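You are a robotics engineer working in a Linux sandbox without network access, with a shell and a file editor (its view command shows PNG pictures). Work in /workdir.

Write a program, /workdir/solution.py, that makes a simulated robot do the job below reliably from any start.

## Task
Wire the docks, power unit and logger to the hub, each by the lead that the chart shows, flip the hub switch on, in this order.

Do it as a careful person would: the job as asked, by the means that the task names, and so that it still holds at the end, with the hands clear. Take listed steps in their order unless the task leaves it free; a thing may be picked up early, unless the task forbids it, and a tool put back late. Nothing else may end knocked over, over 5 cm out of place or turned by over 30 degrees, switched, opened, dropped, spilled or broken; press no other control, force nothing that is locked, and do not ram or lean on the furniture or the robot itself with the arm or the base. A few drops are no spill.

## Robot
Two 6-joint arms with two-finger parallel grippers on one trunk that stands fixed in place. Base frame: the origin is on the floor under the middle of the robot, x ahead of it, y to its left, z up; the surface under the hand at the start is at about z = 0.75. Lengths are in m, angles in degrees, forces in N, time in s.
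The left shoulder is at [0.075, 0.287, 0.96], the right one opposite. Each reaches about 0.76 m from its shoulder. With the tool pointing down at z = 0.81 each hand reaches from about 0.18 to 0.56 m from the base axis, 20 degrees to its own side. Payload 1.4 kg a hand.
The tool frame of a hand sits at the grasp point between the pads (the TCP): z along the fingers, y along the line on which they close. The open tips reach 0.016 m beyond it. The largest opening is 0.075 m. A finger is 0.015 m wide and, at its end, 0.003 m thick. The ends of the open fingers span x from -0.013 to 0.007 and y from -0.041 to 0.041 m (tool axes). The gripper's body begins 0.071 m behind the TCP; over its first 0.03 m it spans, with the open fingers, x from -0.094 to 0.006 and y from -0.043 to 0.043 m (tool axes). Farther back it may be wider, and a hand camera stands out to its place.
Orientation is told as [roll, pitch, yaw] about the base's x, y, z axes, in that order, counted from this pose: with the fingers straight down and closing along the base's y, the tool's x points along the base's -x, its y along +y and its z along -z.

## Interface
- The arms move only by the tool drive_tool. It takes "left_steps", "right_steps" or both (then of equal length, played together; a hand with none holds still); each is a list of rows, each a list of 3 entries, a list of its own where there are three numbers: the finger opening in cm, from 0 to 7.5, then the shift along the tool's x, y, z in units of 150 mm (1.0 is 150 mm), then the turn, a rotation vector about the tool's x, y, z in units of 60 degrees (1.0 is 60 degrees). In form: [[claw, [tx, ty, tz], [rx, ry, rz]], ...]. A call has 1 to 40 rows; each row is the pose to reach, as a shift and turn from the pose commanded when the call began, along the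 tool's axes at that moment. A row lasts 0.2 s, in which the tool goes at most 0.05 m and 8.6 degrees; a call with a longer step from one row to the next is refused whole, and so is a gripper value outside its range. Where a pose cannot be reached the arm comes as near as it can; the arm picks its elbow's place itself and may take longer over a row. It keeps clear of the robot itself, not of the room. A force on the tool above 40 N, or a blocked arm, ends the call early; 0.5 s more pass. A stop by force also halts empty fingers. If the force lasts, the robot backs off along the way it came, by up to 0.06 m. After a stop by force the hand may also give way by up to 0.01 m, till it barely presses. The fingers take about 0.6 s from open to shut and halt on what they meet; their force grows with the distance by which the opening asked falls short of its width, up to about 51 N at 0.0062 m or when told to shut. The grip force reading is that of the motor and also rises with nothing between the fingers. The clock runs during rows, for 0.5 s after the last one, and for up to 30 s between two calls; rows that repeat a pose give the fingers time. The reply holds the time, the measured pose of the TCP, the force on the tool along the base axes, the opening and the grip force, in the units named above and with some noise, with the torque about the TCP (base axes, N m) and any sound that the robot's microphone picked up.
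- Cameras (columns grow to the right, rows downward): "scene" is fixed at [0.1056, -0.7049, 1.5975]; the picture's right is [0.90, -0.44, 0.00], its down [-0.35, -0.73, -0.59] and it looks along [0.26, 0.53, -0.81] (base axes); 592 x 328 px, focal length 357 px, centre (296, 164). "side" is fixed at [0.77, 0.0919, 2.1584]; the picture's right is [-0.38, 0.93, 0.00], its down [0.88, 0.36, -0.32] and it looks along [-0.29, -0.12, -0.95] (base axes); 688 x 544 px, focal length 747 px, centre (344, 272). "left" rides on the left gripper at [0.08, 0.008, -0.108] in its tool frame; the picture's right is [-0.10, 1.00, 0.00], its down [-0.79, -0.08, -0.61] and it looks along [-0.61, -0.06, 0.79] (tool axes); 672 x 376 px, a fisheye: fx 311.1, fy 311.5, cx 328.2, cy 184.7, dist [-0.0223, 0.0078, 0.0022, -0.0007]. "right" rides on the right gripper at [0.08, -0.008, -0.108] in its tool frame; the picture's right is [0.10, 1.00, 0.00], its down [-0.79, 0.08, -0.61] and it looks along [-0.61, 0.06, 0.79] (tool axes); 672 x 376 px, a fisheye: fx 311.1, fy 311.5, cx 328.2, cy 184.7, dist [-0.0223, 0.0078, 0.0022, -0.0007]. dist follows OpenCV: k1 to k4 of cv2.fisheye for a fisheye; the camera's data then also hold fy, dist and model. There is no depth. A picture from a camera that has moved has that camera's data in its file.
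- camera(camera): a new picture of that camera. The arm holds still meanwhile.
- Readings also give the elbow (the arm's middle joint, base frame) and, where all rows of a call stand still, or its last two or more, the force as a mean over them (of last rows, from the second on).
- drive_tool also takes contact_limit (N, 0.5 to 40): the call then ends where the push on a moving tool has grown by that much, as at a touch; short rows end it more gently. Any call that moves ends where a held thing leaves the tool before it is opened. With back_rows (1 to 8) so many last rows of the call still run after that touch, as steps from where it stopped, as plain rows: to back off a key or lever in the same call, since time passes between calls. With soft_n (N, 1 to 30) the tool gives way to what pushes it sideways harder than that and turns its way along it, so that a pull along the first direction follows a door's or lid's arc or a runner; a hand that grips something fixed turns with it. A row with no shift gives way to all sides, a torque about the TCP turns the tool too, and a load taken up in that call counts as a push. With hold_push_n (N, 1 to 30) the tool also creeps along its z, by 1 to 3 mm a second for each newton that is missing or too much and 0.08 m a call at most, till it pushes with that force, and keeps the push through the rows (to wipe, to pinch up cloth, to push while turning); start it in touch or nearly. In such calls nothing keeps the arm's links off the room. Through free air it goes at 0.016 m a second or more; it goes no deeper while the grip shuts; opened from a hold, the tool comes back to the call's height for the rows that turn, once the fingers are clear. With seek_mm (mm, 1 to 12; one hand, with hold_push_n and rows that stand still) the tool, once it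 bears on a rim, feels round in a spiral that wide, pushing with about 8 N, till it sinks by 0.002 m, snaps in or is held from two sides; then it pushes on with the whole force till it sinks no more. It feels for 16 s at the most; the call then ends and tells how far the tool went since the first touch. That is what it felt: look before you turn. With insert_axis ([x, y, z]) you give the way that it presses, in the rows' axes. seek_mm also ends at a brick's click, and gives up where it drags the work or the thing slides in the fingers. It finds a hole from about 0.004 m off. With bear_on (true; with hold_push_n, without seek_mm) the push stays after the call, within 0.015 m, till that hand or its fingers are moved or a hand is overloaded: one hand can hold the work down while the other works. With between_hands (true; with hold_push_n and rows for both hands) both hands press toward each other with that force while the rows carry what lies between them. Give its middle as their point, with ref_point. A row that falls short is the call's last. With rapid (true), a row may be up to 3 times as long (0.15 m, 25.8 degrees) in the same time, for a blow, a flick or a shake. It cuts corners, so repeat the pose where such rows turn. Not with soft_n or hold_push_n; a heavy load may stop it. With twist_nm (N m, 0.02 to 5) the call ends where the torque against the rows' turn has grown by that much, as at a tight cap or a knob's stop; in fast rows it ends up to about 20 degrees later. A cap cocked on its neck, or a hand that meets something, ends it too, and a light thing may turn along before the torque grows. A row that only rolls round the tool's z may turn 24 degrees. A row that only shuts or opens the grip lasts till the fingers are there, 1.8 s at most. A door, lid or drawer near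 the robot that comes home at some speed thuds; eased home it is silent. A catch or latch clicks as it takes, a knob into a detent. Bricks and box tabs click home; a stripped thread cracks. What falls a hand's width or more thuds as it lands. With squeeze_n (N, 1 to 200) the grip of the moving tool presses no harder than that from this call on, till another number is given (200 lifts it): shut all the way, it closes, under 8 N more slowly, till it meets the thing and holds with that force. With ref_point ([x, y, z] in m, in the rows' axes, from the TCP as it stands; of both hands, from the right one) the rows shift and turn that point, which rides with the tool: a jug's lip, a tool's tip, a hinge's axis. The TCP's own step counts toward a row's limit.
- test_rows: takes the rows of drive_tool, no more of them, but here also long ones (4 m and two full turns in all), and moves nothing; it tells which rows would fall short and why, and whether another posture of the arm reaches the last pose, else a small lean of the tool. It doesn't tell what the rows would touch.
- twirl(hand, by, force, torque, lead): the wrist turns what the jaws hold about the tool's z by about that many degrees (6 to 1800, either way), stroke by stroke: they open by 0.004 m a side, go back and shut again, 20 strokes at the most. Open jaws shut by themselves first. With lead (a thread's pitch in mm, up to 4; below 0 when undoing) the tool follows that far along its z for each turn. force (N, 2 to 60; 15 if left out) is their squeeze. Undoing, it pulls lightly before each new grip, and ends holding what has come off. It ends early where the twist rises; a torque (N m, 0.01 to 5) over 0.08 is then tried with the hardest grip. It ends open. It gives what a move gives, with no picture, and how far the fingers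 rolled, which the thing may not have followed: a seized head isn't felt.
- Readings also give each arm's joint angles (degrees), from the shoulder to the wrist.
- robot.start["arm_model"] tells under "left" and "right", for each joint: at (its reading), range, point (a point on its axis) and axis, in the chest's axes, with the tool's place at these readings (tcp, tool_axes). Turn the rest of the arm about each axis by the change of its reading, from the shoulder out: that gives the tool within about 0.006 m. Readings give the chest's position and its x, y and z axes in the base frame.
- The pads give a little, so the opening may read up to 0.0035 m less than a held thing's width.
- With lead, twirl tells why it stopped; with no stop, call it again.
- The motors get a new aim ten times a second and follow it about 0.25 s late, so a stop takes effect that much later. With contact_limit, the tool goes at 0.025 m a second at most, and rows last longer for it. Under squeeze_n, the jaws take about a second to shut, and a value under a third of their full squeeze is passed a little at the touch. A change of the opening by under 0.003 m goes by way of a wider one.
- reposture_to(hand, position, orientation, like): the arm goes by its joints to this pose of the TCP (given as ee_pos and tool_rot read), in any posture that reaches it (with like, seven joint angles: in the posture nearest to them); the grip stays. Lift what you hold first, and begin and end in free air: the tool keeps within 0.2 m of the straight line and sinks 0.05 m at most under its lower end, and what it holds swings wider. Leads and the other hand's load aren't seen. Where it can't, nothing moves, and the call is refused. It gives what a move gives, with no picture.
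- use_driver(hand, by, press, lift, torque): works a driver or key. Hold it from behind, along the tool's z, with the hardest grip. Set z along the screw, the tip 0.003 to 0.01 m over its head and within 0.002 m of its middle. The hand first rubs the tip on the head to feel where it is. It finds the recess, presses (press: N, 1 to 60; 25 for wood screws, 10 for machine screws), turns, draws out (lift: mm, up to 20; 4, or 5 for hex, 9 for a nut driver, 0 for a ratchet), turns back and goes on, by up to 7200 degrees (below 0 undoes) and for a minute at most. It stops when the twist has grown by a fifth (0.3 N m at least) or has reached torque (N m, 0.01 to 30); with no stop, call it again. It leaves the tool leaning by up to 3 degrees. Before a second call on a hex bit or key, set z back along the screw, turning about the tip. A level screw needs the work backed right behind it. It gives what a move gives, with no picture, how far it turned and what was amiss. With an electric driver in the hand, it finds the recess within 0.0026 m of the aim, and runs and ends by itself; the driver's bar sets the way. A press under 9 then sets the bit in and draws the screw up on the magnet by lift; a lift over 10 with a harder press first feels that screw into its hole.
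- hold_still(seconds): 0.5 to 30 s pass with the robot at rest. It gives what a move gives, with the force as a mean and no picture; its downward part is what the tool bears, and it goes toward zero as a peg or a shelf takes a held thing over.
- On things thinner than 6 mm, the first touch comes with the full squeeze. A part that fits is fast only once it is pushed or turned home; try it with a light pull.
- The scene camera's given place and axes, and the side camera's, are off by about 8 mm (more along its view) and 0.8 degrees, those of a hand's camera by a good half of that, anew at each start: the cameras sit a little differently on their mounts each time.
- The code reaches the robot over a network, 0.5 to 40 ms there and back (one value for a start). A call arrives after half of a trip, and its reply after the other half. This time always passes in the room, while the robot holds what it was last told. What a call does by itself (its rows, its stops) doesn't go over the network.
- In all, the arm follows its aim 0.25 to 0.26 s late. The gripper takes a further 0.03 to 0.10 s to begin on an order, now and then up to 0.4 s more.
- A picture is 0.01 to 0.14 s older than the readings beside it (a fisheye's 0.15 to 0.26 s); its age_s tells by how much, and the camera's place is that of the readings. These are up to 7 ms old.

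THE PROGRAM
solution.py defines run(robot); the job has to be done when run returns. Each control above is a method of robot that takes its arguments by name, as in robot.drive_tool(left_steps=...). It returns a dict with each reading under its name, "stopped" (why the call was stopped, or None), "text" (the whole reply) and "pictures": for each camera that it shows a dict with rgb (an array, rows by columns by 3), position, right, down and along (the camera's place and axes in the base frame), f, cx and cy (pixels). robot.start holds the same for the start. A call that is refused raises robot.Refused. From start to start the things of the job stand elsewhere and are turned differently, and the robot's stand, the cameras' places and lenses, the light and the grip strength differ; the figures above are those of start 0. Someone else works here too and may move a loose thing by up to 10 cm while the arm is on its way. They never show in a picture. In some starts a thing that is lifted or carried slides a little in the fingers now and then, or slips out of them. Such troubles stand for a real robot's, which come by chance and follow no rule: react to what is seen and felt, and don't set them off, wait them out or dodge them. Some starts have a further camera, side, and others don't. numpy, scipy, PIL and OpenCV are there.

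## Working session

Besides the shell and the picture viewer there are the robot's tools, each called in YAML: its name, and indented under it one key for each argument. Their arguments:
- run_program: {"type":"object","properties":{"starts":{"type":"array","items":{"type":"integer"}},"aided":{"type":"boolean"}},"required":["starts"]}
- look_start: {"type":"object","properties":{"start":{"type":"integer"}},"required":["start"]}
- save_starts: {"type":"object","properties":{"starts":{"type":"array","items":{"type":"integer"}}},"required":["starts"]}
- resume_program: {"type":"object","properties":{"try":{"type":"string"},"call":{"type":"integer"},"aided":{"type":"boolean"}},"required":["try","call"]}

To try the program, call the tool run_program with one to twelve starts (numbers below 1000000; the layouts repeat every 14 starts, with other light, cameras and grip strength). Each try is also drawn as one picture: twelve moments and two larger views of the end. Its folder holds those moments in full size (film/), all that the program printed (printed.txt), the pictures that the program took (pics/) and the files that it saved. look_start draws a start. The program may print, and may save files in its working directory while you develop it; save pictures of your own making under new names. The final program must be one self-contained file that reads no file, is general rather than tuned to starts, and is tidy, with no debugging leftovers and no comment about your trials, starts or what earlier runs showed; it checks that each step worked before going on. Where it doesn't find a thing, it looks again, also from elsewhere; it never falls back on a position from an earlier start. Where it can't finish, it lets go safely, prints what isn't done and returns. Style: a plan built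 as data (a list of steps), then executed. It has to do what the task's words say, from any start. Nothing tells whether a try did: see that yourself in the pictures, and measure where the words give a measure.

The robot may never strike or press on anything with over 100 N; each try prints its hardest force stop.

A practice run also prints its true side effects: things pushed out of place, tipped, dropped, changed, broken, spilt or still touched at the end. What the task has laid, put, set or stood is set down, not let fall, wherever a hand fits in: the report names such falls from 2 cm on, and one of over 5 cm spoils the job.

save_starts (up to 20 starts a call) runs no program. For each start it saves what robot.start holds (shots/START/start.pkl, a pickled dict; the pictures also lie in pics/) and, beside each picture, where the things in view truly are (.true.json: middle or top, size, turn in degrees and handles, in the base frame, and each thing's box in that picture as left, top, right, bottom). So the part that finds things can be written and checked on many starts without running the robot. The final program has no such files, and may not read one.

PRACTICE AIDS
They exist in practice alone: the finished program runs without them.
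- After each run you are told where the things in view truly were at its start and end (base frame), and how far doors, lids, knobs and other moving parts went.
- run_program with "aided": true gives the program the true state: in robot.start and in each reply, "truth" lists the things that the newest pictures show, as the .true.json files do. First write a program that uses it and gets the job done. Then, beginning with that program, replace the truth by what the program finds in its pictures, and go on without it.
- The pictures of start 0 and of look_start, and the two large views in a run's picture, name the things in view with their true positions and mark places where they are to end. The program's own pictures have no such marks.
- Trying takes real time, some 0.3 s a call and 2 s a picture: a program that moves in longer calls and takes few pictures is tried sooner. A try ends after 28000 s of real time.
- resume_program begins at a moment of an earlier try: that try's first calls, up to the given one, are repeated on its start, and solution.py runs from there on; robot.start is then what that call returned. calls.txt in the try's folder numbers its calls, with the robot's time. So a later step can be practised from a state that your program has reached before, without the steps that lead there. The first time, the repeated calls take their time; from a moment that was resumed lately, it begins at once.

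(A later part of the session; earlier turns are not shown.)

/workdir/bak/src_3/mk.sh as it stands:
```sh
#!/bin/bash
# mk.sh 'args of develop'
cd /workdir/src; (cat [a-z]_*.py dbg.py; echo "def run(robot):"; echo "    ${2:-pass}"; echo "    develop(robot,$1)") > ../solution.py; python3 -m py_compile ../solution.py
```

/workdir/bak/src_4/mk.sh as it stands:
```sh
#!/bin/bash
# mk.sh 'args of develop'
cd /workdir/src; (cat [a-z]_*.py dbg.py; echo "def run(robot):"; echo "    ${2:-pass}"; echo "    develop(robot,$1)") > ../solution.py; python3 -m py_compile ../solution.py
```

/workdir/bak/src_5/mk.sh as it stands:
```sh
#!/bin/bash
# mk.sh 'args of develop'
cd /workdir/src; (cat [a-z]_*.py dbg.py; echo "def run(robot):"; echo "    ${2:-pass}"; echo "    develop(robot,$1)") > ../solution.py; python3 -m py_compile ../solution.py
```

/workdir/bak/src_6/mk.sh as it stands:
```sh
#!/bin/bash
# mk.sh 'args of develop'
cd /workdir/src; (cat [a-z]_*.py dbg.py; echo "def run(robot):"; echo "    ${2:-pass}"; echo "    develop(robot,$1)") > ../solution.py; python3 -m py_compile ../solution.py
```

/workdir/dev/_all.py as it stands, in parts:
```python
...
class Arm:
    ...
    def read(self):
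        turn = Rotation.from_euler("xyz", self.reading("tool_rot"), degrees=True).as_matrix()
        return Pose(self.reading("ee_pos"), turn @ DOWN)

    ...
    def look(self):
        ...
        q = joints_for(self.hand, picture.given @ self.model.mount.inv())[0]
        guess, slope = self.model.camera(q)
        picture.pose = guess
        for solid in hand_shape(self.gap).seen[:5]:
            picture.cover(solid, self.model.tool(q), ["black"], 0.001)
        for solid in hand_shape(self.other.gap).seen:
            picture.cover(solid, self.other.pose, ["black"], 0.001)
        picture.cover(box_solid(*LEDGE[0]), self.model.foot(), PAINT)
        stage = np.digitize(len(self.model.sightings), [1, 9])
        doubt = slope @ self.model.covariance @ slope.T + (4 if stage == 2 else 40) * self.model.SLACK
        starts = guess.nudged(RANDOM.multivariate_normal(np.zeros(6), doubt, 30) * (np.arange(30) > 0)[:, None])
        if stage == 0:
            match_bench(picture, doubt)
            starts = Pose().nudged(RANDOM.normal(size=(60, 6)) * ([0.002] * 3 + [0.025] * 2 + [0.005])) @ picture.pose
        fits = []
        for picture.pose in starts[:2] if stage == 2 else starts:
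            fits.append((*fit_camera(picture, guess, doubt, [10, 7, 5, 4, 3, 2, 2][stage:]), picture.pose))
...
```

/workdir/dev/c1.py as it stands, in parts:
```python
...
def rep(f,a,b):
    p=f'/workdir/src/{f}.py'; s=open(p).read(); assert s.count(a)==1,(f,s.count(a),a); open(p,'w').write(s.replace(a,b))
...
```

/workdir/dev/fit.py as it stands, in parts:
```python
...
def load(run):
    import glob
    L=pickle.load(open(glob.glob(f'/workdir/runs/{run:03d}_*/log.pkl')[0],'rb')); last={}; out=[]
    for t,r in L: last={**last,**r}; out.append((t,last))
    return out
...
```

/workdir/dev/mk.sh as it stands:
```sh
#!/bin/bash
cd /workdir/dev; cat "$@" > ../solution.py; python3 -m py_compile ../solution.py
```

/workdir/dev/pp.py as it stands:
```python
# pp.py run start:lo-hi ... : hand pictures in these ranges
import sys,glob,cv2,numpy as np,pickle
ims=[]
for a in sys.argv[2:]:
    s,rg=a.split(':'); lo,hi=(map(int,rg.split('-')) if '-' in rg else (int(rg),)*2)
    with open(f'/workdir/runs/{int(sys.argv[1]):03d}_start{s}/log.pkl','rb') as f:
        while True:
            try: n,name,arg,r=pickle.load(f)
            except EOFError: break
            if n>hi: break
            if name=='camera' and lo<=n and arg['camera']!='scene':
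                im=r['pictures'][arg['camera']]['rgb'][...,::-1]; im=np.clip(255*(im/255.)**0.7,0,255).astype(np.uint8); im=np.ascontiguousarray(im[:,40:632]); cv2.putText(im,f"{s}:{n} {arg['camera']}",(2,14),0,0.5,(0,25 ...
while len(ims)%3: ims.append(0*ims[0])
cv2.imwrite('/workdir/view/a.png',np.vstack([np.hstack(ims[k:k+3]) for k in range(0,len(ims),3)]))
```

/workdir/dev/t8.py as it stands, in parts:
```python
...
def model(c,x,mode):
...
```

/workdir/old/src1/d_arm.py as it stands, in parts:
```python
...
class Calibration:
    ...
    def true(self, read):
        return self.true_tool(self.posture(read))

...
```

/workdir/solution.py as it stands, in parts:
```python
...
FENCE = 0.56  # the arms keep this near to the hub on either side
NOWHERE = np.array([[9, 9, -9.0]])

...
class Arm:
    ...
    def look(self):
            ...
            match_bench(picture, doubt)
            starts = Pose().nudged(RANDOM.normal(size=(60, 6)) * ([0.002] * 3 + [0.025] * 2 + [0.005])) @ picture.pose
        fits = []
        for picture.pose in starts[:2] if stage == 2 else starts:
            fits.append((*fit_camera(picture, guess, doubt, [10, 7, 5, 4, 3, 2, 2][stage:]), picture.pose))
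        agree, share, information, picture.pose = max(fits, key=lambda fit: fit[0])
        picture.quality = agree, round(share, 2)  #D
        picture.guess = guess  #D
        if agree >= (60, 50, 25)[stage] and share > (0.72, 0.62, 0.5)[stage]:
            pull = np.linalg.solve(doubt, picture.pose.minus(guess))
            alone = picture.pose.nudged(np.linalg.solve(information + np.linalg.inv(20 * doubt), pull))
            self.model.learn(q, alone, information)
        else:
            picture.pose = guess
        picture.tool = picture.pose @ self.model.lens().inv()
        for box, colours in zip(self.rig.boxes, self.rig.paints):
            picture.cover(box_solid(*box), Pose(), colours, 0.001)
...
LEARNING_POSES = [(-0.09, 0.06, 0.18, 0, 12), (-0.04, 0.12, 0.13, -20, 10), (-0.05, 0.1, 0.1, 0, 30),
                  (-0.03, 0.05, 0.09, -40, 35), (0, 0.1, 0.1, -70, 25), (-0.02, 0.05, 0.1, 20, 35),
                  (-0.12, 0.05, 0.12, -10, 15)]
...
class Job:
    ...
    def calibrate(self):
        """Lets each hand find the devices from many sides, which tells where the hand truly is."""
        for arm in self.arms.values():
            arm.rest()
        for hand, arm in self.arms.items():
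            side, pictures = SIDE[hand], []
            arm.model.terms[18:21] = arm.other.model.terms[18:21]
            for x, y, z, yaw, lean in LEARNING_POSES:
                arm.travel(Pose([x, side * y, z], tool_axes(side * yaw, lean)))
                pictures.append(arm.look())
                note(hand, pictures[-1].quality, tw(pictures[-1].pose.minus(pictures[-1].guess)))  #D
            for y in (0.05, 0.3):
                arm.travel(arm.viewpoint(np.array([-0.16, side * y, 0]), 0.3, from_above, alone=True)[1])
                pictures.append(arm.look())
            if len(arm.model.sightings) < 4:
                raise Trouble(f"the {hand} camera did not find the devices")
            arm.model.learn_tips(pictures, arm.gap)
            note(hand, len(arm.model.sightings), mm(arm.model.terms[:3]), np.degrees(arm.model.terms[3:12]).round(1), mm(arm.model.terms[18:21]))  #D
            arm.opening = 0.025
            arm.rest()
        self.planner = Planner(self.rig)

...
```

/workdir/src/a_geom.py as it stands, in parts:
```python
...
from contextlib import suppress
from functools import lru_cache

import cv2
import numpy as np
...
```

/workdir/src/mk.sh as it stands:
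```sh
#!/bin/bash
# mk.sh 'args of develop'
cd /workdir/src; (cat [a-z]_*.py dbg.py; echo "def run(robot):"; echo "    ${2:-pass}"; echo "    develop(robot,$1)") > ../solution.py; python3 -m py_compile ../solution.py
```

```bash
cd /workdir/dev; cat > c2.py <<'E'
from c1 import *
rep(A,'np.digitize(len(self.model.sightings), [1, 9])','np.digitize(len(self.model.sightings), [1, ENOUGH_SIGHTINGS])')
rep(A,'agree >= (60, 50, 25)[stage] and share > (0.72, 0.62, 0.5)[stage]','agree >= (60, 45, 25)[stage] and share > (0.72, 0.57, 0.5)[stage]')
rep(A,'NOWHERE = np.array','ENOUGH_SIGHTINGS = 7  # of the devices, before a hand\'s calibration is trusted\nNOWHERE = np.array')
rep(G,'''            for x, y, z, yaw, lean in LEARNING_POSES:
''','''            for x, y, z, yaw, lean in takewhile(lambda _: len(arm.model.sightings) < ENOUGH_SIGHTINGS, LEARNING_POSES * 2):
''')
rep(G,'if len(arm.model.sightings) < 4:','if len(arm.model.sightings) < ENOUGH_SIGHTINGS:')
rep('a_geom','from functools import lru_cache\n','from functools import lru_cache\nfrom itertools import takewhile\n')
E
python3 c2.py; head -30 ../src/a_geom.py; ../src/mk.sh ''; python3 names.py ../solution.py
```

```text
import re
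from contextlib import suppress
from functools import lru_cache
from itertools import takewhile

import cv2
import numpy as np
from scipy.ndimage import maximum_filter, uniform_filter
from scipy.spatial import ConvexHull
from scipy.spatial.transform import Rotation

X, Y, Z = np.eye(3)
HANDS = ("left", "right")
SIDE = {"left": 1, "right": -1}
OTHER = {"left": "right", "right": "left"}
RANDOM = np.random.default_rng(0)


class Trouble(Exception):
    """A step did not work."""


class Lost(Trouble):
    """A plug was not found."""


class Obstructed(Trouble):
    """The robot would be in its own way, so the move was not made."""


unused ['DEVICE_TOP', 'run']
unused methods ['calibrate', 'switch_on', 'wire']
unused attrs ['mouth']
unknown attrs []
```

run_program:
  starts: [22,23,24,25,26,27]

```text
start 22: the program ran to its end; ended at 1518 s after 1384 calls; force stops 0; side effects: none; picture: runs/033_start22/film.png
truly, at the start (base frame, m): red lead middle [0.29, 0.063, 0.752]; red plug middle [0.308, -0.1, 0.754], turned -173.0 degrees; red plug middle [0.271, 0.226, 0.754], turned 6.0 degrees; yellow lead middle [0.236, -0.393, 0.752]; yellow plug middle [0.272, -0.232, 0.754], turned -12.0 degrees; yellow plug middle [0.202, -0.553, 0.754], turned 168.0 degrees; green lead middle [0.333, 0.218, 0.752]; green plug middle [0.387, 0.063, 0.754], turned -161.0 degrees; green plug middle [0.281, 0.373, 0.754], turned 19.0 degrees; blue lead middle [0.209, -0.232, 0.753]; blue plug middle [0.177, -0.071, 0.754], turned 11.0 degrees; blue plug middle [0.241, -0.393, 0.755], turned -168.0 degrees; black lead middle [0.261, 0.131, 0.753]; black plug middle [0.282, -0.033, 0.755], turned -175.0 degrees; black plug middle [0.234, 0.294, 0.755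], turned 10.0 degrees; white lead middle [0.325, -0.333, 0.753]
truly, at the end (base frame, m): red lead middle [0.425, 0.013, 0.878]; red plug middle [0.388, -0.039, 0.792], turned 180.0 degrees; red plug middle [0.463, 0.06, 0.792], turned 1.0 degrees; yellow lead middle [0.432, -0.005, 0.821]; yellow plug middle [0.389, -0.073, 0.791], turned 1.0 degrees; yellow plug middle [0.464, -0.04, 0.793], turned 0.0 degrees; green lead middle [0.442, -0.074, 0.836]; green plug middle [0.388, -0.107, 0.791], turned 179.0 degrees; green plug middle [0.463, -0.14, 0.793], turned 177.0 degrees; blue lead middle [0.426, -0.185, 0.811]; blue plug middle [0.388, -0.141, 0.791], turned 0.0 degrees; blue plug middle [0.463, -0.24, 0.792], turned -180.0 degrees; black lead middle [0.421, 0.088, 0.854]; black plug middle [0.388, -0.005, 0.791], turned -104.0 degrees; black plug middle [0.41, 0.185, 0.791], turned 31.0 degrees; white lead middle [0.417, -0.27, 0.863]
seated 12 calls 1384 time 1861 cpu 230 MB 420

start 23: the program ran to its end; ended at 2524 s after 2251 calls; force stops 0; side effects: none; picture: runs/033_start23/film.png
truly, at the start (base frame, m): red lead middle [0.255, 0.072, 0.753]; red plug middle [0.276, -0.092, 0.754], turned -173.0 degrees; red plug middle [0.227, 0.233, 0.755], turned 11.0 degrees; yellow lead middle [0.319, -0.381, 0.754]; yellow plug middle [0.336, -0.218, 0.755], turned -4.0 degrees; yellow plug middle [0.302, -0.544, 0.754], turned 175.0 degrees; green lead middle [0.24, 0.164, 0.752]; green plug middle [0.194, 0.006, 0.754], turned 164.0 degrees; green plug middle [0.287, 0.321, 0.754], turned -16.0 degrees; blue lead middle [0.341, -0.355, 0.754]; blue plug middle [0.288, -0.2, 0.754], turned 16.0 degrees; blue plug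 middle [0.393, -0.51, 0.754], turned -163.0 degrees; black lead middle [0.387, 0.1, 0.753]; black plug middle [0.348, -0.061, 0.755], turned 166.0 degrees; black plug middle [0.427, 0.26, 0.755], turned -14.0 degrees; white lead middle [0.361, -0.307, 0.753]
truly, at the end (base frame, m): red lead middle [0.583, -0.101, 0.79]; red plug middle [0.478, -0.148, 0.762], turned -33.0 degrees; red plug middle [0.611, -0.189, 0.762], turned -23.0 degrees; yellow lead middle [0.507, -0.047, 0.826]; yellow plug middle [0.438, -0.073, 0.791], turned 1.0 degrees; yellow plug middle [0.512, -0.041, 0.793], turned 0.0 degrees; green lead middle [0.501, -0.135, 0.834]; green plug middle [0.438, -0.107, 0.791], turned -180.0 degrees; green plug middle [0.474, -0.115, 0.765], turned -66.0 degrees; blue lead middle [0.499, -0.148, 0.831]; blue plug middle [0.438, -0.141, 0.791], turned -179.0 degrees; blue plug middle [0.513, -0.24, 0.792], turned 180.0 degrees; black lead middle [0.454, 0.089, 0.866]; black plug middle [0.438, -0.005, 0.791], turned 165.0 degrees; black plug middle [0.46, 0.185, 0.791], turned 16.0 degrees; white lead middle [0.482, -0.26, 0.836]
failed at 3 the red plug did not get into the socket red dock
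seated 10 calls 2251 time 2659 cpu 385 MB 426

start 24: the program ran to its end; ended at 1415 s after 1366 calls; force stops 0; side effects: none; picture: runs/033_start24/film.png
truly, at the start (base frame, m): red lead middle [0.223, 0.101, 0.752]; red plug middle [0.212, -0.063, 0.754], turned 176.0 degrees; red plug middle [0.233, 0.265, 0.754], turned -4.0 degrees; yellow lead middle [0.286, -0.187, 0.752]; yellow plug middle [0.309, -0.024, 0.754], turned -8.0 degrees; yellow plug middle [0.266, -0.349, 0.754], turned 172.0 degrees; green lead middle [0.257, 0.16, 0.752]; green plug middle [0.248, -0.004, 0.754], turned 177.0 degrees; green plug middle [0.267, 0.324, 0.754], turned -3.0 degrees; blue lead middle [0.341, -0.218, 0.755]; blue plug middle [0.375, -0.058, 0.754], turned -10.0 degrees; blue plug middle [0.316, -0.381, 0.754], turned 170.0 degrees; black lead middle [0.274, 0.099, 0.753]; black plug middle [0.263, -0.066, 0.755], turned 176.0 degrees; black plug middle [0.286, 0.264, 0.755], turned -4.0 degrees; white lead middle [0.408, -0.315, 0.753]
truly, at the end (base frame, m): red lead middle [0.503, 0.042, 0.857]; red plug middle [0.436, 0.011, 0.792], turned 179.0 degrees; red plug middle [0.513, 0.111, 0.793], turned 180.0 degrees; yellow lead middle [0.485, 0.035, 0.809]; yellow plug middle [0.438, -0.023, 0.791], turned 0.0 degrees; yellow plug middle [0.513, 0.009, 0.793], turned 0.0 degrees; green lead middle [0.475, -0.125, 0.825]; green plug middle [0.438, -0.057, 0.791], turned 178.0 degrees; green plug middle [0.513, -0.09, 0.792], turned -179.0 degrees; blue lead middle [0.487, -0.128, 0.838]; blue plug middle [0.438, -0.091, 0.791], turned 2.0 degrees; blue plug middle [0.513, -0.191, 0.792], turned 0.0 degrees; black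 lead middle [0.45, 0.14, 0.866]; black plug middle [0.438, 0.045, 0.791], turned 165.0 degrees; black plug middle [0.46, 0.235, 0.791], turned -60.0 degrees; white lead middle [0.472, -0.232, 0.826]
truly, parts that move: hub switch slides from 0 (shut) to 14 (open) mm: 0 at the start, 0 to 0 on the way, 0 at the end
seated 12 calls 1366 time 1844 cpu 176 MB 420

start 25: the program ran to its end; ended at 1255 s after 1158 calls; force stops 0; side effects: none; picture: runs/033_start25/film.png
truly, at the start (base frame, m): red lead middle [0.405, 0.182, 0.752]; red plug middle [0.354, 0.025, 0.754], turned 163.0 degrees; red plug middle [0.455, 0.338, 0.754], turned -18.0 degrees; yellow lead middle [0.39, -0.206, 0.752]; yellow plug middle [0.397, -0.041, 0.754], turned -2.0 degrees; yellow plug middle [0.386, -0.37, 0.754], turned -179.0 degrees; green lead middle [0.265, 0.194, 0.752]; green plug middle [0.248, 0.03, 0.754], turned 174.0 degrees; green plug middle [0.284, 0.357, 0.754], turned -6.0 degrees; blue lead middle [0.35, -0.243, 0.752]; blue plug middle [0.358, -0.078, 0.754], turned -3.0 degrees; blue plug middle [0.341, -0.407, 0.754], turned 177.0 degrees; black lead middle [0.409, 0.21, 0.754]; black plug middle [0.42, 0.045, 0.755], turned -178.0 degrees; black plug middle [0.398, 0.374, 0.755], turned 3.0 degrees; white lead middle [0.411, -0.271, 0.753]
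truly, at the end (base frame, m): red lead middle [0.511, 0.083, 0.86]; red plug middle [0.488, 0.011, 0.791], turned 2.0 degrees; red plug middle [0.565, 0.111, 0.794], turned 0.0 degrees; yellow lead middle [0.542, 0.029, 0.804]; yellow plug middle [0.488, -0.023, 0.791], turned 0.0 degrees; yellow plug middle [0.563, 0.01, 0.792], turned 0.0 degrees; green lead middle [0.551, -0.08, 0.818]; green plug middle [0.487, -0.056, 0.792], turned -180.0 degrees; green plug middle [0.561, -0.09, 0.793], turned 179.0 degrees; blue lead middle [0.558, -0.143, 0.811]; blue plug middle [0.488, -0.091, 0.791], turned 178.0 degrees; blue plug middle [0.563, -0.19, 0.792], turned 179.0 degrees; black lead middle [0.489, 0.136, 0.864]; black plug middle [0.488, 0.045, 0.791], turned 165.0 degrees; black plug middle [0.51, 0.235, 0.791], turned 29.0 degrees; white lead middle [0.519, -0.203, 0.843]
seated 12 calls 1158 time 1543 cpu 165 MB 420

start 26: the program ran to its end; ended at 2892 s after 2591 calls; force stops 1, the hardest at 40 N; side effects: none; picture: runs/033_start26/film.png
truly, at the start (base frame, m): red lead middle [0.249, 0.04, 0.752]; red plug middle [0.255, -0.125, 0.754], turned -178.0 degrees; red plug middle [0.242, 0.204, 0.754], turned 2.0 degrees; yellow lead middle [0.196, -0.388, 0.752]; yellow plug middle [0.214, -0.224, 0.754], turned -6.0 degrees; yellow plug middle [0.18, -0.551, 0.754], turned 174.0 degrees; green lead middle [0.187, 0.042, 0.752]; green plug middle [0.178, -0.123, 0.754], turned 177.0 degrees; green plug middle [0.198, 0.206, 0.754], turned -3.0 degrees; blue lead middle [0.319, -0.441, 0.752]; blue plug middle [0.273, -0.283, 0.754], turned 15.0 degrees; blue plug middle [0.362, -0.599, 0.754], turned -164.0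 degrees; black lead middle [0.353, 0.099, 0.753]; black plug middle [0.324, -0.064, 0.755], turned 170.0 degrees; black plug middle [0.382, 0.262, 0.755], turned -10.0 degrees; white lead middle [0.308, -0.346, 0.754]
truly, at the end (base frame, m): red lead middle [0.402, -0.002, 0.819]; red plug middle [0.386, -0.088, 0.792], turned -179.0 degrees; red plug middle [0.463, 0.01, 0.792], turned 179.0 degrees; yellow lead middle [0.437, -0.071, 0.856]; yellow plug middle [0.387, -0.123, 0.792], turned 2.0 degrees; yellow plug middle [0.463, -0.09, 0.792], turned 2.0 degrees; green lead middle [0.405, -0.141, 0.836]; green plug middle [0.388, -0.157, 0.791], turned 178.0 degrees; green plug middle [0.464, -0.19, 0.793], turned 178.0 degrees; blue lead middle [0.466, -0.219, 0.821]; blue plug middle [0.389, -0.191, 0.791], turned 179.0 degrees; blue plug middle [0.463, -0.291, 0.792], turned 178.0 degrees; black lead middle [0.41, 0.035, 0.859]; black plug middle [0.388, -0.055, 0.791], turned 150.0 degrees; black plug middle [0.41, 0.135, 0.791], turned 0.0 degrees; white lead middle [0.4, -0.321, 0.799]
seated 12 calls 2591 time 3602 cpu 441 MB 420

start 27: the program ran to its end; ended at 1701 s after 1519 calls; force stops 0; side effects: none; picture: runs/033_start27/film.png
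truly, at the start (base frame, m): red lead middle [0.363, 0.121, 0.752]; red plug middle [0.356, -0.043, 0.754], turned 178.0 degrees; red plug middle [0.368, 0.286, 0.754], turned -2.0 degrees; yellow lead middle [0.273, -0.262, 0.752]; yellow plug middle [0.283, -0.098, 0.754], turned -3.0 degrees; yellow plug middle [0.264, -0.426, 0.754], turned 177.0 degrees; green lead middle [0.294, 0.147, 0.754]; green plug middle [0.265, -0.015, 0.755], turned 175.0 degrees; green plug middle [0.333, 0.305, 0.754], turned -11.0 degrees; blue lead middle [0.358, -0.288, 0.752]; blue plug middle [0.359, -0.123, 0.754], turned -1.0 degrees; blue plug middle [0.356, -0.452, 0.754], turned 179.0 degrees; black lead middle [0.281, 0.118, 0.753]; black plug middle [0.314, -0.043, 0.755], turned -167.0 degrees; black plug middle [0.271, 0.282, 0.755], turned -1.0 degrees; white lead middle [0.41, -0.345, 0.753]
truly, at the end (base frame, m): red lead middle [0.563, -0.022, 0.834]; red plug middle [0.488, -0.039, 0.791], turned 0.0 degrees; red plug middle [0.563, 0.06, 0.792], turned -1.0 degrees; yellow lead middle [0.54, -0.094, 0.818]; yellow plug middle [0.488, -0.072, 0.791], turned 0.0 degrees; yellow plug middle [0.564, -0.04, 0.793], turned 3.0 degrees; green lead middle [0.541, -0.153, 0.82]; green plug middle [0.488, -0.107, 0.791], turned 180.0 degrees; green plug middle [0.566, -0.14, 0.793], turned 178.0 degrees; blue lead middle [0.534, -0.186, 0.878]; blue plug middle [0.488, -0.141, 0.791], turned 179.0 degrees; blue plug middle [0.563, -0.24, 0.792], turned 177.0 degrees; black lead middle [0.516, 0.075, 0.849]; black plug middle [0.487, -0.005, 0.791], turned 77.0 degrees; black plug middle [0.51, 0.185, 0.791], turned -60.0 degrees; white lead middle [0.511, -0.271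, 0.864]
seated 12 calls 1519 time 1987 cpu 225 MB 420
```

```bash
cd /workdir/dev; python3 sm.py 33 x 2>&1 | cut -c1-330; for s in 22 23 24 25 26 27; do echo $s; grep -E "knob|slid" ../runs/033_start$s/notes.txt | cut -c1-200; done; ls ../runs/033_start24
```

```text
033_start22
   yellow 2@63 siGHphwhphwh!h
   red 1@445 siiiisissisisisisisi[lost 525]siiiGHp!h
   blue 4@703 sisisisiisissssi[lost 767]sissisisissssi[lost 818] STUCK 
   blue 4*@819 siGOHph!h
   black POWER@1014 siisiG[noroom 1067]Hp!h
   white DATA@1135 siiGHpwpw!h
   switch@1347 kSk
033_start23
   green 3@228 siiiisississsisis[lost 295]siiGHHp!h
   green green dock@394 siG[gap 414]siGHHp!h
   red 1@514 ssssiisssiiiisis[lost 594]sssiiiissiiissssi[lost 658] STUCK 
   red 1*@659 sssiiiiiissisisiissi[lost 745]sssiiiiiisssiisssii[lost 835] STUCK 
   red 1*@836 siiissiiiissssssi[lost 905]ssiiisississsiis[lost 976] STUCK 
   red 1*@977 siiiissiiississsiisi[lost 1057]sssiiiiiissiissss[lost 1131] STUCK 
   red 1*@1132 sssiiiiiN[notake 1160]siiisssssiiiissis[lost 1238] STUCK 
   red 1*@1239 siiiisisisssiiiisssi[lost 1323]ssiiisiiiisssiiiisssi[lost 1415] STUCK  FAILED
   blue 4@1417 siGphwhp!h
   blue blue dock@1499 siN[notake 1509] STUCK 
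   blue blue dock*@1510 UG<pop 1530>O<pop 1533>p!h????????UGUGUGUGUG
   blue blue dock@1740 siG[gap 1780]HHpw!h
   switch@2216 kSk
033_start24
   yellow 2@63 siG[obstr 96]Hph!h
   blue blue dock@649 siiGHHpwp!h
   white DATA@962 sssiGOHpwpwphwhhphwhphhh!h
   white logger@1175 siGHHphhwhh!R
   switch@1299 kSkSk
033_start25
   yellow 2@63 siiGHpwph!h
   yellow yellow dock@161 siGHHHp!h
   black POWER@743 siiiiisiiiiGOp!h
   white DATA@921 siGOHHp!h
   white DATA@1028 siGHpwpwh!h
   switch@1125 kSk
033_start26
   green 3@225 si[moved 244]si[obstr 263]si[noway 283]si[obstr 298]sisisissssiss[lost 354] STUCK 
   green 3*@355 siiisssssissis[lost 413]ssiiisisissiisss[lost 486] STUCK 
   green 3*@487 siiissii[obstr 527]sii[noway 546]siii[noway 576]si[moved 594]siii[FORCE 621] STUCK 
   green 3*@622 sii[obstr 647]si[obstr 668]si[obstr 683]sssisiisissss[lost 731]si[obstr 746] STUCK 
   green 3*@747 sssi[obstr 771]si[noway 789]si[noway 811]siGOHHphw!h
   green green dock@932 siiiGHHphwhphw!h
   red 1@1080 siiisiisisisisisissi[lost 1154]siGHph!h
   red red dock@1238 siiG[turned 1278]HHph!h
   blue 4@1368 siGphwhhphwh!h
   blue blue dock@1458 siG[gap 1504]HHpwpwp!h
   black POWER@1654 siisiiGOHph!h
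   black POWER@1757 siiG[gap 1790]siGHp!h
   white DATA@1879 siiGOHpwpwpwpwpw[miss 2087]pwpw[turned 2143][gap 2165]HHpw!h
   white logger@2255 sisiiissiisiiissii[lost 2331] STUCK 
   white logger*@2332 UG<pop 2352>Opwph!h
   white logger@2409 siiGHHpwpwh!h
   switch@2538 k[the switch was not seen 2547]kSk[the switch was not seen 2582]k
033_start27
   green 3@224 siiisisisisiisissis[lost 299]si[moved 309]siGHphhwhhph!h
   green green dock@417 siGH<pop 460>ph!h???????UG
   red 1@640 siGphhwhhphwh!h
   red red dock@736 siiiisisiisisiss[lost 822] STUCK 
   red red dock*@823 UG<pop 843>Oph!h
   black POWER@1112 siG[turned 1154][noroom 1164]ph!h
   switch@1484 kSk
22
[1356 1844s] knob [ -14. -116.   41.] 0.73 (133, 0.84)
[1356 1844s] slide right 5.5 [ 0.54 -0.   -0.84]
[1369 1853s] slid 10.6 [16.4 -0.9  0.9]mm [-0.4 -0.2 -0.4]deg [-4.4, 0.2, 1.4]
[1380 1859s] knob [  -1. -116.   41.] 0.75 (110, 0.75)
23
[2223 2639s] knob [ -13. -115.   41.] 0.74 (136, 0.83)
[2223 2639s] slide right 3.5 [ 0.77  0.   -0.64]
[2236 2649s] slid 10.9 [15.3 -1.8  0.3]mm [-0.1  0.1 -0.8]deg [-2.3, -0.2, -0.4]
[2247 2657s] knob [   0. -115.   41.] 0.79 (111, 0.72)
24
[1304 1805s] knob [ -14. -115.   41.] 0.71 (114, 0.78)
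[1304 1806s] slide left 3.5 [ 0.76  0.01 -0.65]
[1323 1817s] slid 10.9 [16.5  1.5 -0.9]mm [0.5 0.  0.4]deg [-5.6, 2.7, 0.8]
[1334 1824s] knob [  -2. -115.   41.] 0.72 (87, 0.66)
[1334 1824s] slide left 4.4 [ 0.77  0.02 -0.64]
[1351 1835s] slid 10.9 [ 2.5  1.8 -1.2]mm [0.7 0.  0.4]deg [-7.9, 3.0, 0.3]
[1362 1841s] knob [   0. -116.   41.] 0.74 (60, 0.54)
25
[1132 1530s] knob [ -13. -116.   41.] 0.77 (117, 0.79)
[1132 1530s] slide right 3.5 [ 0.76 -0.01 -0.65]
[1143 1536s] slid 10.8 [14.2 -1.1 -0.1]mm [-0.2 -0.1 -0.1]deg [-5.5, -1.1, -0.2]
[1154 1541s] knob [   0. -115.   41.] 0.8 (120, 0.77)
26
[2547 3549s] knob [  -8. -117.   41.] 0.41 (122, 0.75)
[2554 3556s] knob [ -13. -116.   41.] 0.6 (29, 0.78)
[2554 3556s] slide right 5.3 [ 0.59  0.   -0.8 ]
[2571 3583s] slid 10.8 [19.   0.2  3.1]mm [-0.2 -1.4 -0.4]deg [-2.7, -0.7, -2.4]
[2582 3593s] knob [  -1. -114.   41.] 0.18 (35, 0.83)
[2587 3598s] knob [   0. -113.   41.] 0.65 (53, 0.82)
27
[1489 1969s] knob [ -14. -115.   41.] 0.77 (109, 0.7)
[1489 1969s] slide right 3.6 [ 0.74 -0.   -0.67]
[1504 1978s] slid 10.8 [15.1 -2.1 -0.1]mm [-0.3 -0.3 -0.3]deg [-5.2, -0.6, 0.5]
[1515 1985s] knob [  -1. -115.   41.] 0.78 (112, 0.75)
calls.txt
film
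film.png
glance
log.pkl
notes.txt
pics
printed.txt
show
solution.py
state_0_63.pkl
state_10_962.pkl
state_11_1175.pkl
state_12_1299.pkl
state_1_158.pkl
state_2_239.pkl
state_3_320.pkl
state_4_398.pkl
state_5_485.pkl
state_6_565.pkl
state_7_649.pkl
state_8_780.pkl
state_9_861.pkl
```

```bash
cd /workdir/dev; python3 pp.py 33 24:1304 24:1334 24:1362 25:1132 25:1154; cat ../runs/033_start24/printed.txt; grep -l "hub switch" ../runs/*/printed.txt ../shots/*/pics/*.json ../shots/*/*.json 2>/dev/null | head
```

```text
seated 12 calls 1366 time 1844 cpu 176 MB 420
```

View /workdir/view/a.png

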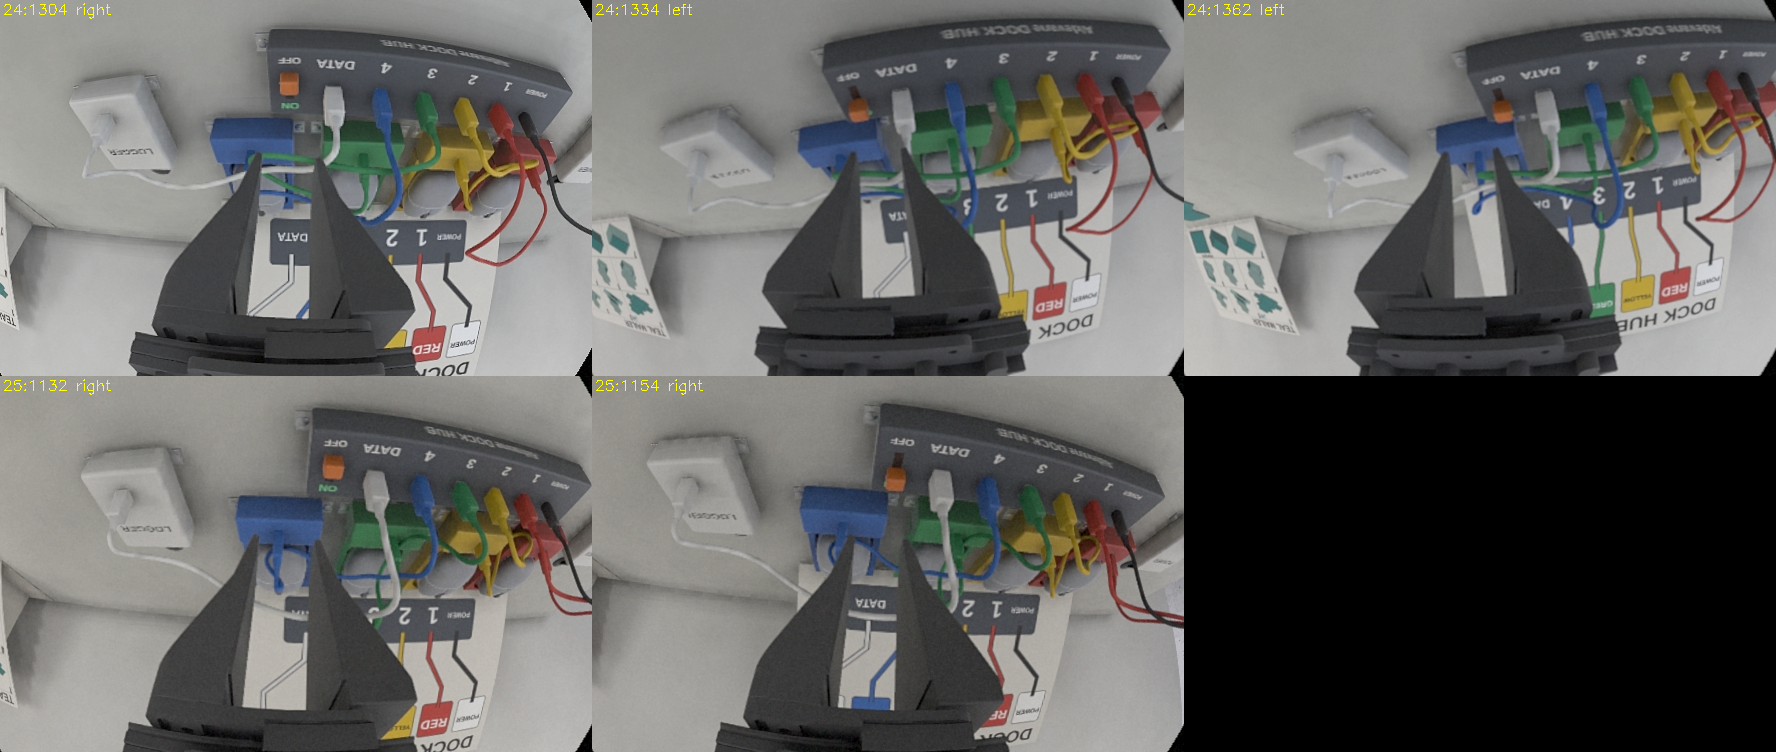

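View /workdir/runs/033_start24/film.png

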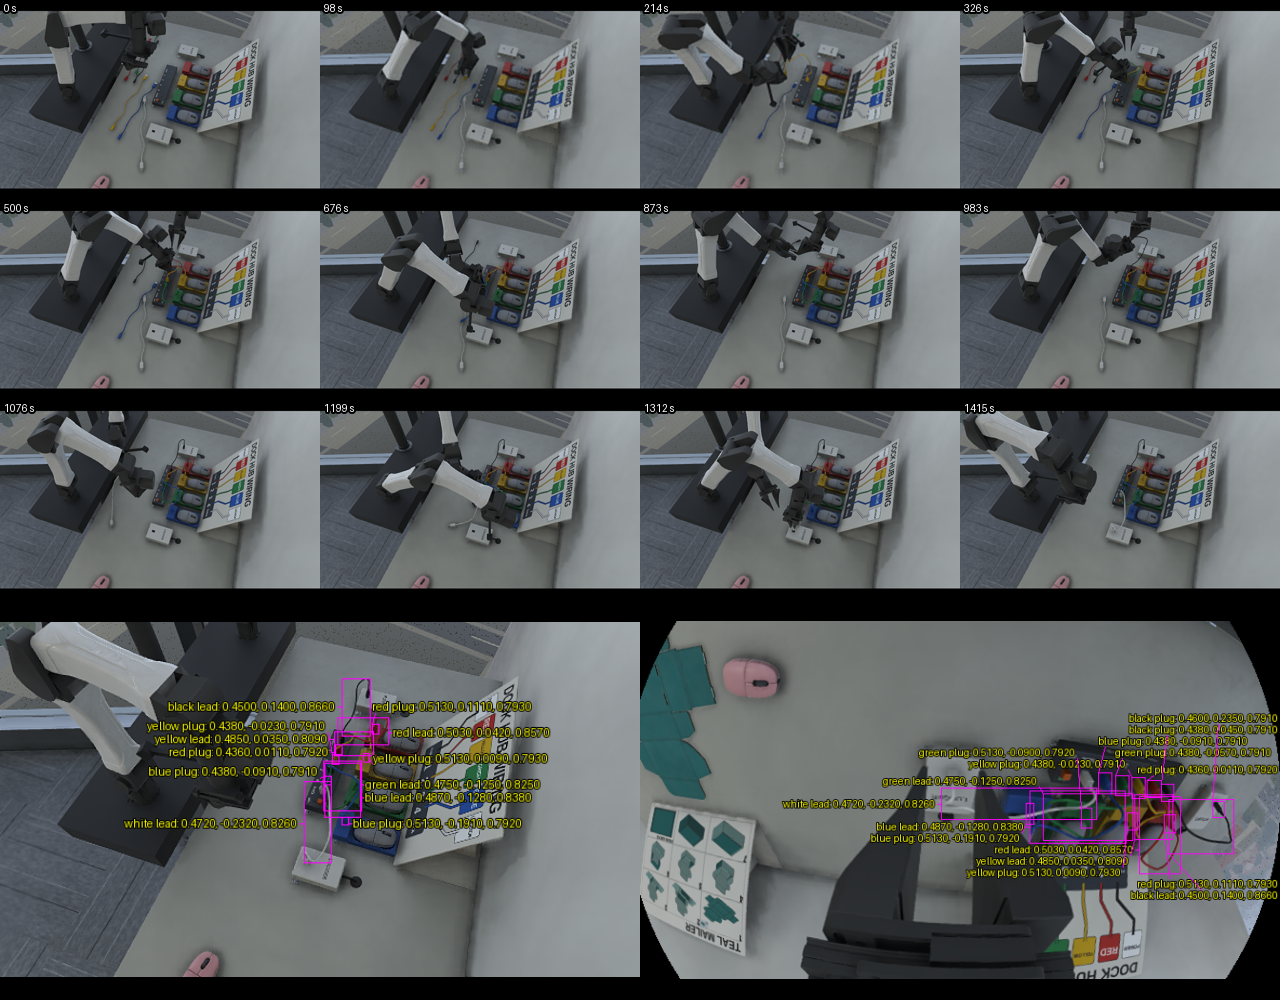

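```bash
cd /workdir; ls shots; ls shots/0 shots/0/pics; python3 - <<'E'
import json,glob,collections
c=collections.Counter()
for f in glob.glob('shots/*/**/*.true.json',recursive=True):
    d=json.load(open(f))
    items=d if isinstance(d,list) else d.get('things',d)
    for t in items:
        c[t['name'] if isinstance(t,dict) else t]+=1
print(c)
print(open(glob.glob('shots/0/**/*side.true.json',recursive=True)[0]).read()[:1500])
E
grep -rl "slides from" runs/*/*.txt | head; tail -5 runs/033_start24/calls.txt; ls runs/033_start24/film runs/033_start24/pics | head -30
```

```text
0
1
10
11
12
13
2
3
4
5
6
7
8
9
shots/0:
pics
start.pkl

shots/0/pics:
000_left.json
000_left.png
000_left.true.json
000_right.json
000_right.png
000_right.true.json
000_scene.json
000_scene.png
000_scene.true.json
000_side.json
000_side.png
000_side.true.json
Counter({'red plug': 112, 'yellow plug': 112, 'green plug': 112, 'blue plug': 112, 'black plug': 112, 'red lead': 56, 'yellow lead': 56, 'green lead': 56, 'blue lead': 56, 'black lead': 56, 'white lead': 56})
{"time_s": 0.0, "things": [{"name": "red lead", "centre": [0.281, 0.067, 0.752], "corners": [[0.274, 0.21, 0.754], [0.274, 0.21, 0.754], [0.273, -0.075, 0.754], [0.273, -0.075, 0.754]], "top_z": 0.754, "box": [360, 249, 494, 303]}, {"name": "red plug", "centre": [0.269, -0.095, 0.754], "size": [0.016, 0.009, 0.044], "yaw": 171.0, "tilt": 90, "foot_top_z": [0.75, 0.759], "box": [341, 236, 361, 250]}, {"name": "red plug", "centre": [0.273, 0.229, 0.754], "size": [0.013, 0.008, 0.042], "yaw": 2.0, "tilt": 90, "foot_top_z": [0.75, 0.758], "box": [493, 301, 514, 311]}, {"name": "yellow lead", "centre": [0.307, -0.35, 0.752], "corners": [[0.307, -0.206, 0.754], [0.307, -0.206, 0.754], [0.309, -0.494, 0.754], [0.309, -0.494, 0.754]], "top_z":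 0.754, "box": [165, 189, 293, 240]}, {"name": "yellow plug", "centre": [0.306, -0.185, 0.754], "size": [0.016, 0.009, 0.044], "yaw": 1.0, "tilt": 90, "foot_top_z": [0.75, 0.759], "box": [293, 237, 314, 250]}, {"name": "yellow plug", "centre": [0.31, -0.514, 0.754], "size": [0.013, 0.008, 0.042], "yaw": -179.0, "tilt": 90, "foot_top_z": [0.75, 0.758], "box": [147, 181, 166, 191]}, {"name": "green lead", "centre": [0.294, 0.172, 0.754], "corners": [[0.328, 0.312, 0.754], [0.261, 0.032, 0.755], [0.261, 0.032, 0.755], [0.328, 0.312, 0.754]], "top_z": 0.756, "box": [412, 263, 535, 347]}, {"name": "green plug", "centre": [0.256, 0.012, 0.755], "size": [0.016, 0.009, 0.044], "yaw": 166.0, "tilt": 89, "foot_top_z": [0.75, 0.76], "box": [393, 249, 413, 
1362 1409.2 s camera
1363 1409.3 s test_rows
1364 1410.2 s drive_tool
1365 1410.3 s test_rows
1366 1414.6 s drive_tool
runs/033_start24/film:
00_0s.png
01_98s.png
02_214s.png
03_326s.png
04_500s.png
05_676s.png
06_873s.png
07_983s.png
08_1076s.png
09_1199s.png
10_1312s.png
11_1415s.png

runs/033_start24/pics:
000_left.json
000_left.png
000_right.json
000_right.png
000_scene.json
000_scene.png
000_side.json
000_side.png
008_left.json
008_left.png
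011_left.json
011_left.png
015_left.json
015_left.png
018_left.json
```

```bash
cd /workdir; cat > solution.py <<'E'
def run(robot):
    r = robot.hold_still(seconds=0.5)
    print(len(robot.start.get("truth", [])), [t["name"] for t in robot.start.get("truth", [])] if isinstance(robot.start.get("truth"), list) else robot.start.get("truth"))
E
```

```text
(no output)
```

run_program:
  starts: [24,25]
  aided: true

```text
start 24: the program ran to its end; ended at 1 s after 1 calls; force stops 0; side effects: none; picture: runs/034_start24/film.png
truly, at the start (base frame, m): red lead middle [0.223, 0.101, 0.752]; red plug middle [0.212, -0.063, 0.754], turned 176.0 degrees; red plug middle [0.233, 0.265, 0.754], turned -4.0 degrees; yellow lead middle [0.286, -0.187, 0.752]; yellow plug middle [0.309, -0.024, 0.754], turned -8.0 degrees; yellow plug middle [0.266, -0.349, 0.754], turned 172.0 degrees; green lead middle [0.257, 0.16, 0.752]; green plug middle [0.248, -0.004, 0.754], turned 177.0 degrees; green plug middle [0.267, 0.324, 0.754], turned -3.0 degrees; blue lead middle [0.341, -0.218, 0.755]; blue plug middle [0.375, -0.058, 0.754], turned -10.0 degrees; blue plug middle [0.316, -0.381, 0.754], turned 170.0 degrees; black lead middle [0.274, 0.099, 0.753]; black plug middle [0.263, -0.066, 0.755], turned 176.0 degrees; black plug middle [0.286, 0.264, 0.755], turned -4.0 degrees; white lead middle [0.408, -0.315, 0.753]
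truly, at the end (base frame, m): red lead middle [0.223, 0.101, 0.752]; red plug middle [0.212, -0.063, 0.754], turned 176.0 degrees; red plug middle [0.233, 0.265, 0.754], turned -4.0 degrees; yellow lead middle [0.286, -0.187, 0.752]; yellow plug middle [0.309, -0.024, 0.754], turned -8.0 degrees; yellow plug middle [0.266, -0.349, 0.754], turned 172.0 degrees; green lead middle [0.257, 0.16, 0.752]; green plug middle [0.248, -0.004, 0.754], turned 177.0 degrees; green plug middle [0.267, 0.324, 0.754], turned -3.0 degrees; blue lead middle [0.341, -0.218, 0.755]; blue plug middle [0.375, -0.058, 0.754], turned -10.0 degrees; blue plug middle [0.316, -0.381, 0.754], turned 170.0 degrees; black lead middle [0.274, 0.099, 0.753]; black plug middle [0.263, -0.066, 0.755], turned 176.0 degrees; black plug middle [0.286, 0.264, 0.755], turned -4.0 degrees; white lead middle [0.408, -0.315, 0.753]
16 ['red lead', 'red plug', 'red plug', 'yellow lead', 'yellow plug', 'yellow plug', 'green lead', 'green plug', 'green plug', 'blue lead', 'blue plug', 'blue plug', 'black lead', 'black plug', 'black plug', 'white lead']

start 25: the program ran to its end; ended at 1 s after 1 calls; force stops 0; side effects: none; picture: runs/034_start25/film.png
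truly, at the start (base frame, m): red lead middle [0.405, 0.182, 0.752]; red plug middle [0.354, 0.025, 0.754], turned 163.0 degrees; red plug middle [0.455, 0.338, 0.754], turned -18.0 degrees; yellow lead middle [0.39, -0.206, 0.752]; yellow plug middle [0.397, -0.041, 0.754], turned -2.0 degrees; yellow plug middle [0.386, -0.37, 0.754], turned -179.0 degrees; green lead middle [0.265, 0.194, 0.752]; green plug middle [0.248, 0.03, 0.754], turned 174.0 degrees; green plug middle [0.284, 0.357, 0.754], turned -6.0 degrees; blue lead middle [0.35, -0.243, 0.752]; blue plug middle [0.358, -0.078, 0.754], turned -3.0 degrees; blue plug middle [0.341, -0.407, 0.754], turned 177.0 degrees; black lead middle [0.409, 0.21, 0.754]; black plug middle [0.42, 0.045, 0.755], turned -178.0 degrees; black plug middle [0.398, 0.374, 0.755], turned 3.0 degrees; white lead middle [0.411, -0.271, 0.753]
truly, at the end (base frame, m): red lead middle [0.405, 0.182, 0.752]; red plug middle [0.354, 0.025, 0.754], turned 163.0 degrees; red plug middle [0.455, 0.338, 0.754], turned -18.0 degrees; yellow lead middle [0.39, -0.206, 0.752]; yellow plug middle [0.397, -0.041, 0.754], turned -2.0 degrees; yellow plug middle [0.386, -0.37, 0.754], turned -179.0 degrees; green lead middle [0.265, 0.194, 0.752]; green plug middle [0.248, 0.03, 0.754], turned 174.0 degrees; green plug middle [0.284, 0.357, 0.754], turned -6.0 degrees; blue lead middle [0.35, -0.243, 0.752]; blue plug middle [0.358, -0.078, 0.754], turned -3.0 degrees; blue plug middle [0.341, -0.407, 0.754], turned 177.0 degrees; black lead middle [0.409, 0.21, 0.754]; black plug middle [0.42, 0.045, 0.755], turned -178.0 degrees; black plug middle [0.398, 0.374, 0.755], turned 3.0 degrees; white lead middle [0.411, -0.271, 0.753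]
16 ['red lead', 'red plug', 'red plug', 'yellow lead', 'yellow plug', 'yellow plug', 'green lead', 'green plug', 'green plug', 'blue lead', 'blue plug', 'blue plug', 'black lead', 'black plug', 'black plug', 'white lead']
```

```bash
cd /workdir; src/mk.sh 'steps=[0,7]' 'ss=Job.set_switch; Job.set_switch=lambda s,g:(ss(s,g),s.slide_knob(s.find_knob([]),0.002,6),s.find_knob([]))'; tail -3 solution.py
```

```text
def run(robot):
    ss=Job.set_switch; Job.set_switch=lambda s,g:(ss(s,g),s.slide_knob(s.find_knob([]),0.002,6),s.find_knob([]))
    develop(robot,steps=[0,7])
```

run_program:
  starts: [24,25]

```text
start 24: the program ran to its end; ended at 120 s after 109 calls; force stops 0; side effects: none; picture: runs/035_start24/film.png
truly, at the start (base frame, m): red lead middle [0.223, 0.101, 0.752]; red plug middle [0.212, -0.063, 0.754], turned 176.0 degrees; red plug middle [0.233, 0.265, 0.754], turned -4.0 degrees; yellow lead middle [0.286, -0.187, 0.752]; yellow plug middle [0.309, -0.024, 0.754], turned -8.0 degrees; yellow plug middle [0.266, -0.349, 0.754], turned 172.0 degrees; green lead middle [0.257, 0.16, 0.752]; green plug middle [0.248, -0.004, 0.754], turned 177.0 degrees; green plug middle [0.267, 0.324, 0.754], turned -3.0 degrees; blue lead middle [0.341, -0.218, 0.755]; blue plug middle [0.375, -0.058, 0.754], turned -10.0 degrees; blue plug middle [0.316, -0.381, 0.754], turned 170.0 degrees; black lead middle [0.274, 0.099, 0.753]; black plug middle [0.263, -0.066, 0.755], turned 176.0 degrees; black plug middle [0.286, 0.264, 0.755], turned -4.0 degrees; white lead middle [0.408, -0.315, 0.753]
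truly, at the end (base frame, m): red lead middle [0.223, 0.101, 0.752]; red plug middle [0.212, -0.063, 0.754], turned 176.0 degrees; red plug middle [0.233, 0.265, 0.754], turned -4.0 degrees; yellow lead middle [0.286, -0.187, 0.752]; yellow plug middle [0.309, -0.024, 0.754], turned -8.0 degrees; yellow plug middle [0.266, -0.349, 0.754], turned 172.0 degrees; green lead middle [0.257, 0.16, 0.752]; green plug middle [0.248, -0.004, 0.754], turned 177.0 degrees; green plug middle [0.267, 0.324, 0.754], turned -3.0 degrees; blue lead middle [0.341, -0.218, 0.755]; blue plug middle [0.375, -0.058, 0.754], turned -10.0 degrees; blue plug middle [0.316, -0.381, 0.754], turned 170.0 degrees; black lead middle [0.274, 0.099, 0.753]; black plug middle [0.263, -0.066, 0.755], turned 176.0 degrees; black plug middle [0.286, 0.264, 0.755], turned -4.0 degrees; white lead middle [0.408, -0.315, 0.753]
seated 0 calls 109 time 123 cpu 26 MB 420

start 25: the program ran to its end; ended at 121 s after 107 calls; force stops 0; side effects: none; picture: runs/035_start25/film.png
truly, at the start (base frame, m): red lead middle [0.405, 0.182, 0.752]; red plug middle [0.354, 0.025, 0.754], turned 163.0 degrees; red plug middle [0.455, 0.338, 0.754], turned -18.0 degrees; yellow lead middle [0.39, -0.206, 0.752]; yellow plug middle [0.397, -0.041, 0.754], turned -2.0 degrees; yellow plug middle [0.386, -0.37, 0.754], turned -179.0 degrees; green lead middle [0.265, 0.194, 0.752]; green plug middle [0.248, 0.03, 0.754], turned 174.0 degrees; green plug middle [0.284, 0.357, 0.754], turned -6.0 degrees; blue lead middle [0.35, -0.243, 0.752]; blue plug middle [0.358, -0.078, 0.754], turned -3.0 degrees; blue plug middle [0.341, -0.407, 0.754], turned 177.0 degrees; black lead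 middle [0.409, 0.21, 0.754]; black plug middle [0.42, 0.045, 0.755], turned -178.0 degrees; black plug middle [0.398, 0.374, 0.755], turned 3.0 degrees; white lead middle [0.411, -0.271, 0.753]
truly, at the end (base frame, m): red lead middle [0.405, 0.182, 0.752]; red plug middle [0.354, 0.025, 0.754], turned 163.0 degrees; red plug middle [0.455, 0.338, 0.754], turned -18.0 degrees; yellow lead middle [0.39, -0.206, 0.752]; yellow plug middle [0.397, -0.041, 0.754], turned -2.0 degrees; yellow plug middle [0.386, -0.37, 0.754], turned -179.0 degrees; green lead middle [0.265, 0.194, 0.752]; green plug middle [0.248, 0.03, 0.754], turned 174.0 degrees; green plug middle [0.284, 0.357, 0.754], turned -6.0 degrees; blue lead middle [0.35, -0.243, 0.752]; blue plug middle [0.358, -0.078, 0.754], turned -3.0 degrees; blue plug middle [0.341, -0.407, 0.754], turned 177.0 degrees; black lead middle [0.409, 0.21, 0.754]; black plug middle [0.42, 0.045, 0.755], turned -178.0 degrees; black plug middle [0.398, 0.374, 0.755], turned 3.0 degrees; white lead middle [0.411, -0.271, 0.753]
seated 0 calls 107 time 120 cpu 26 MB 420
```

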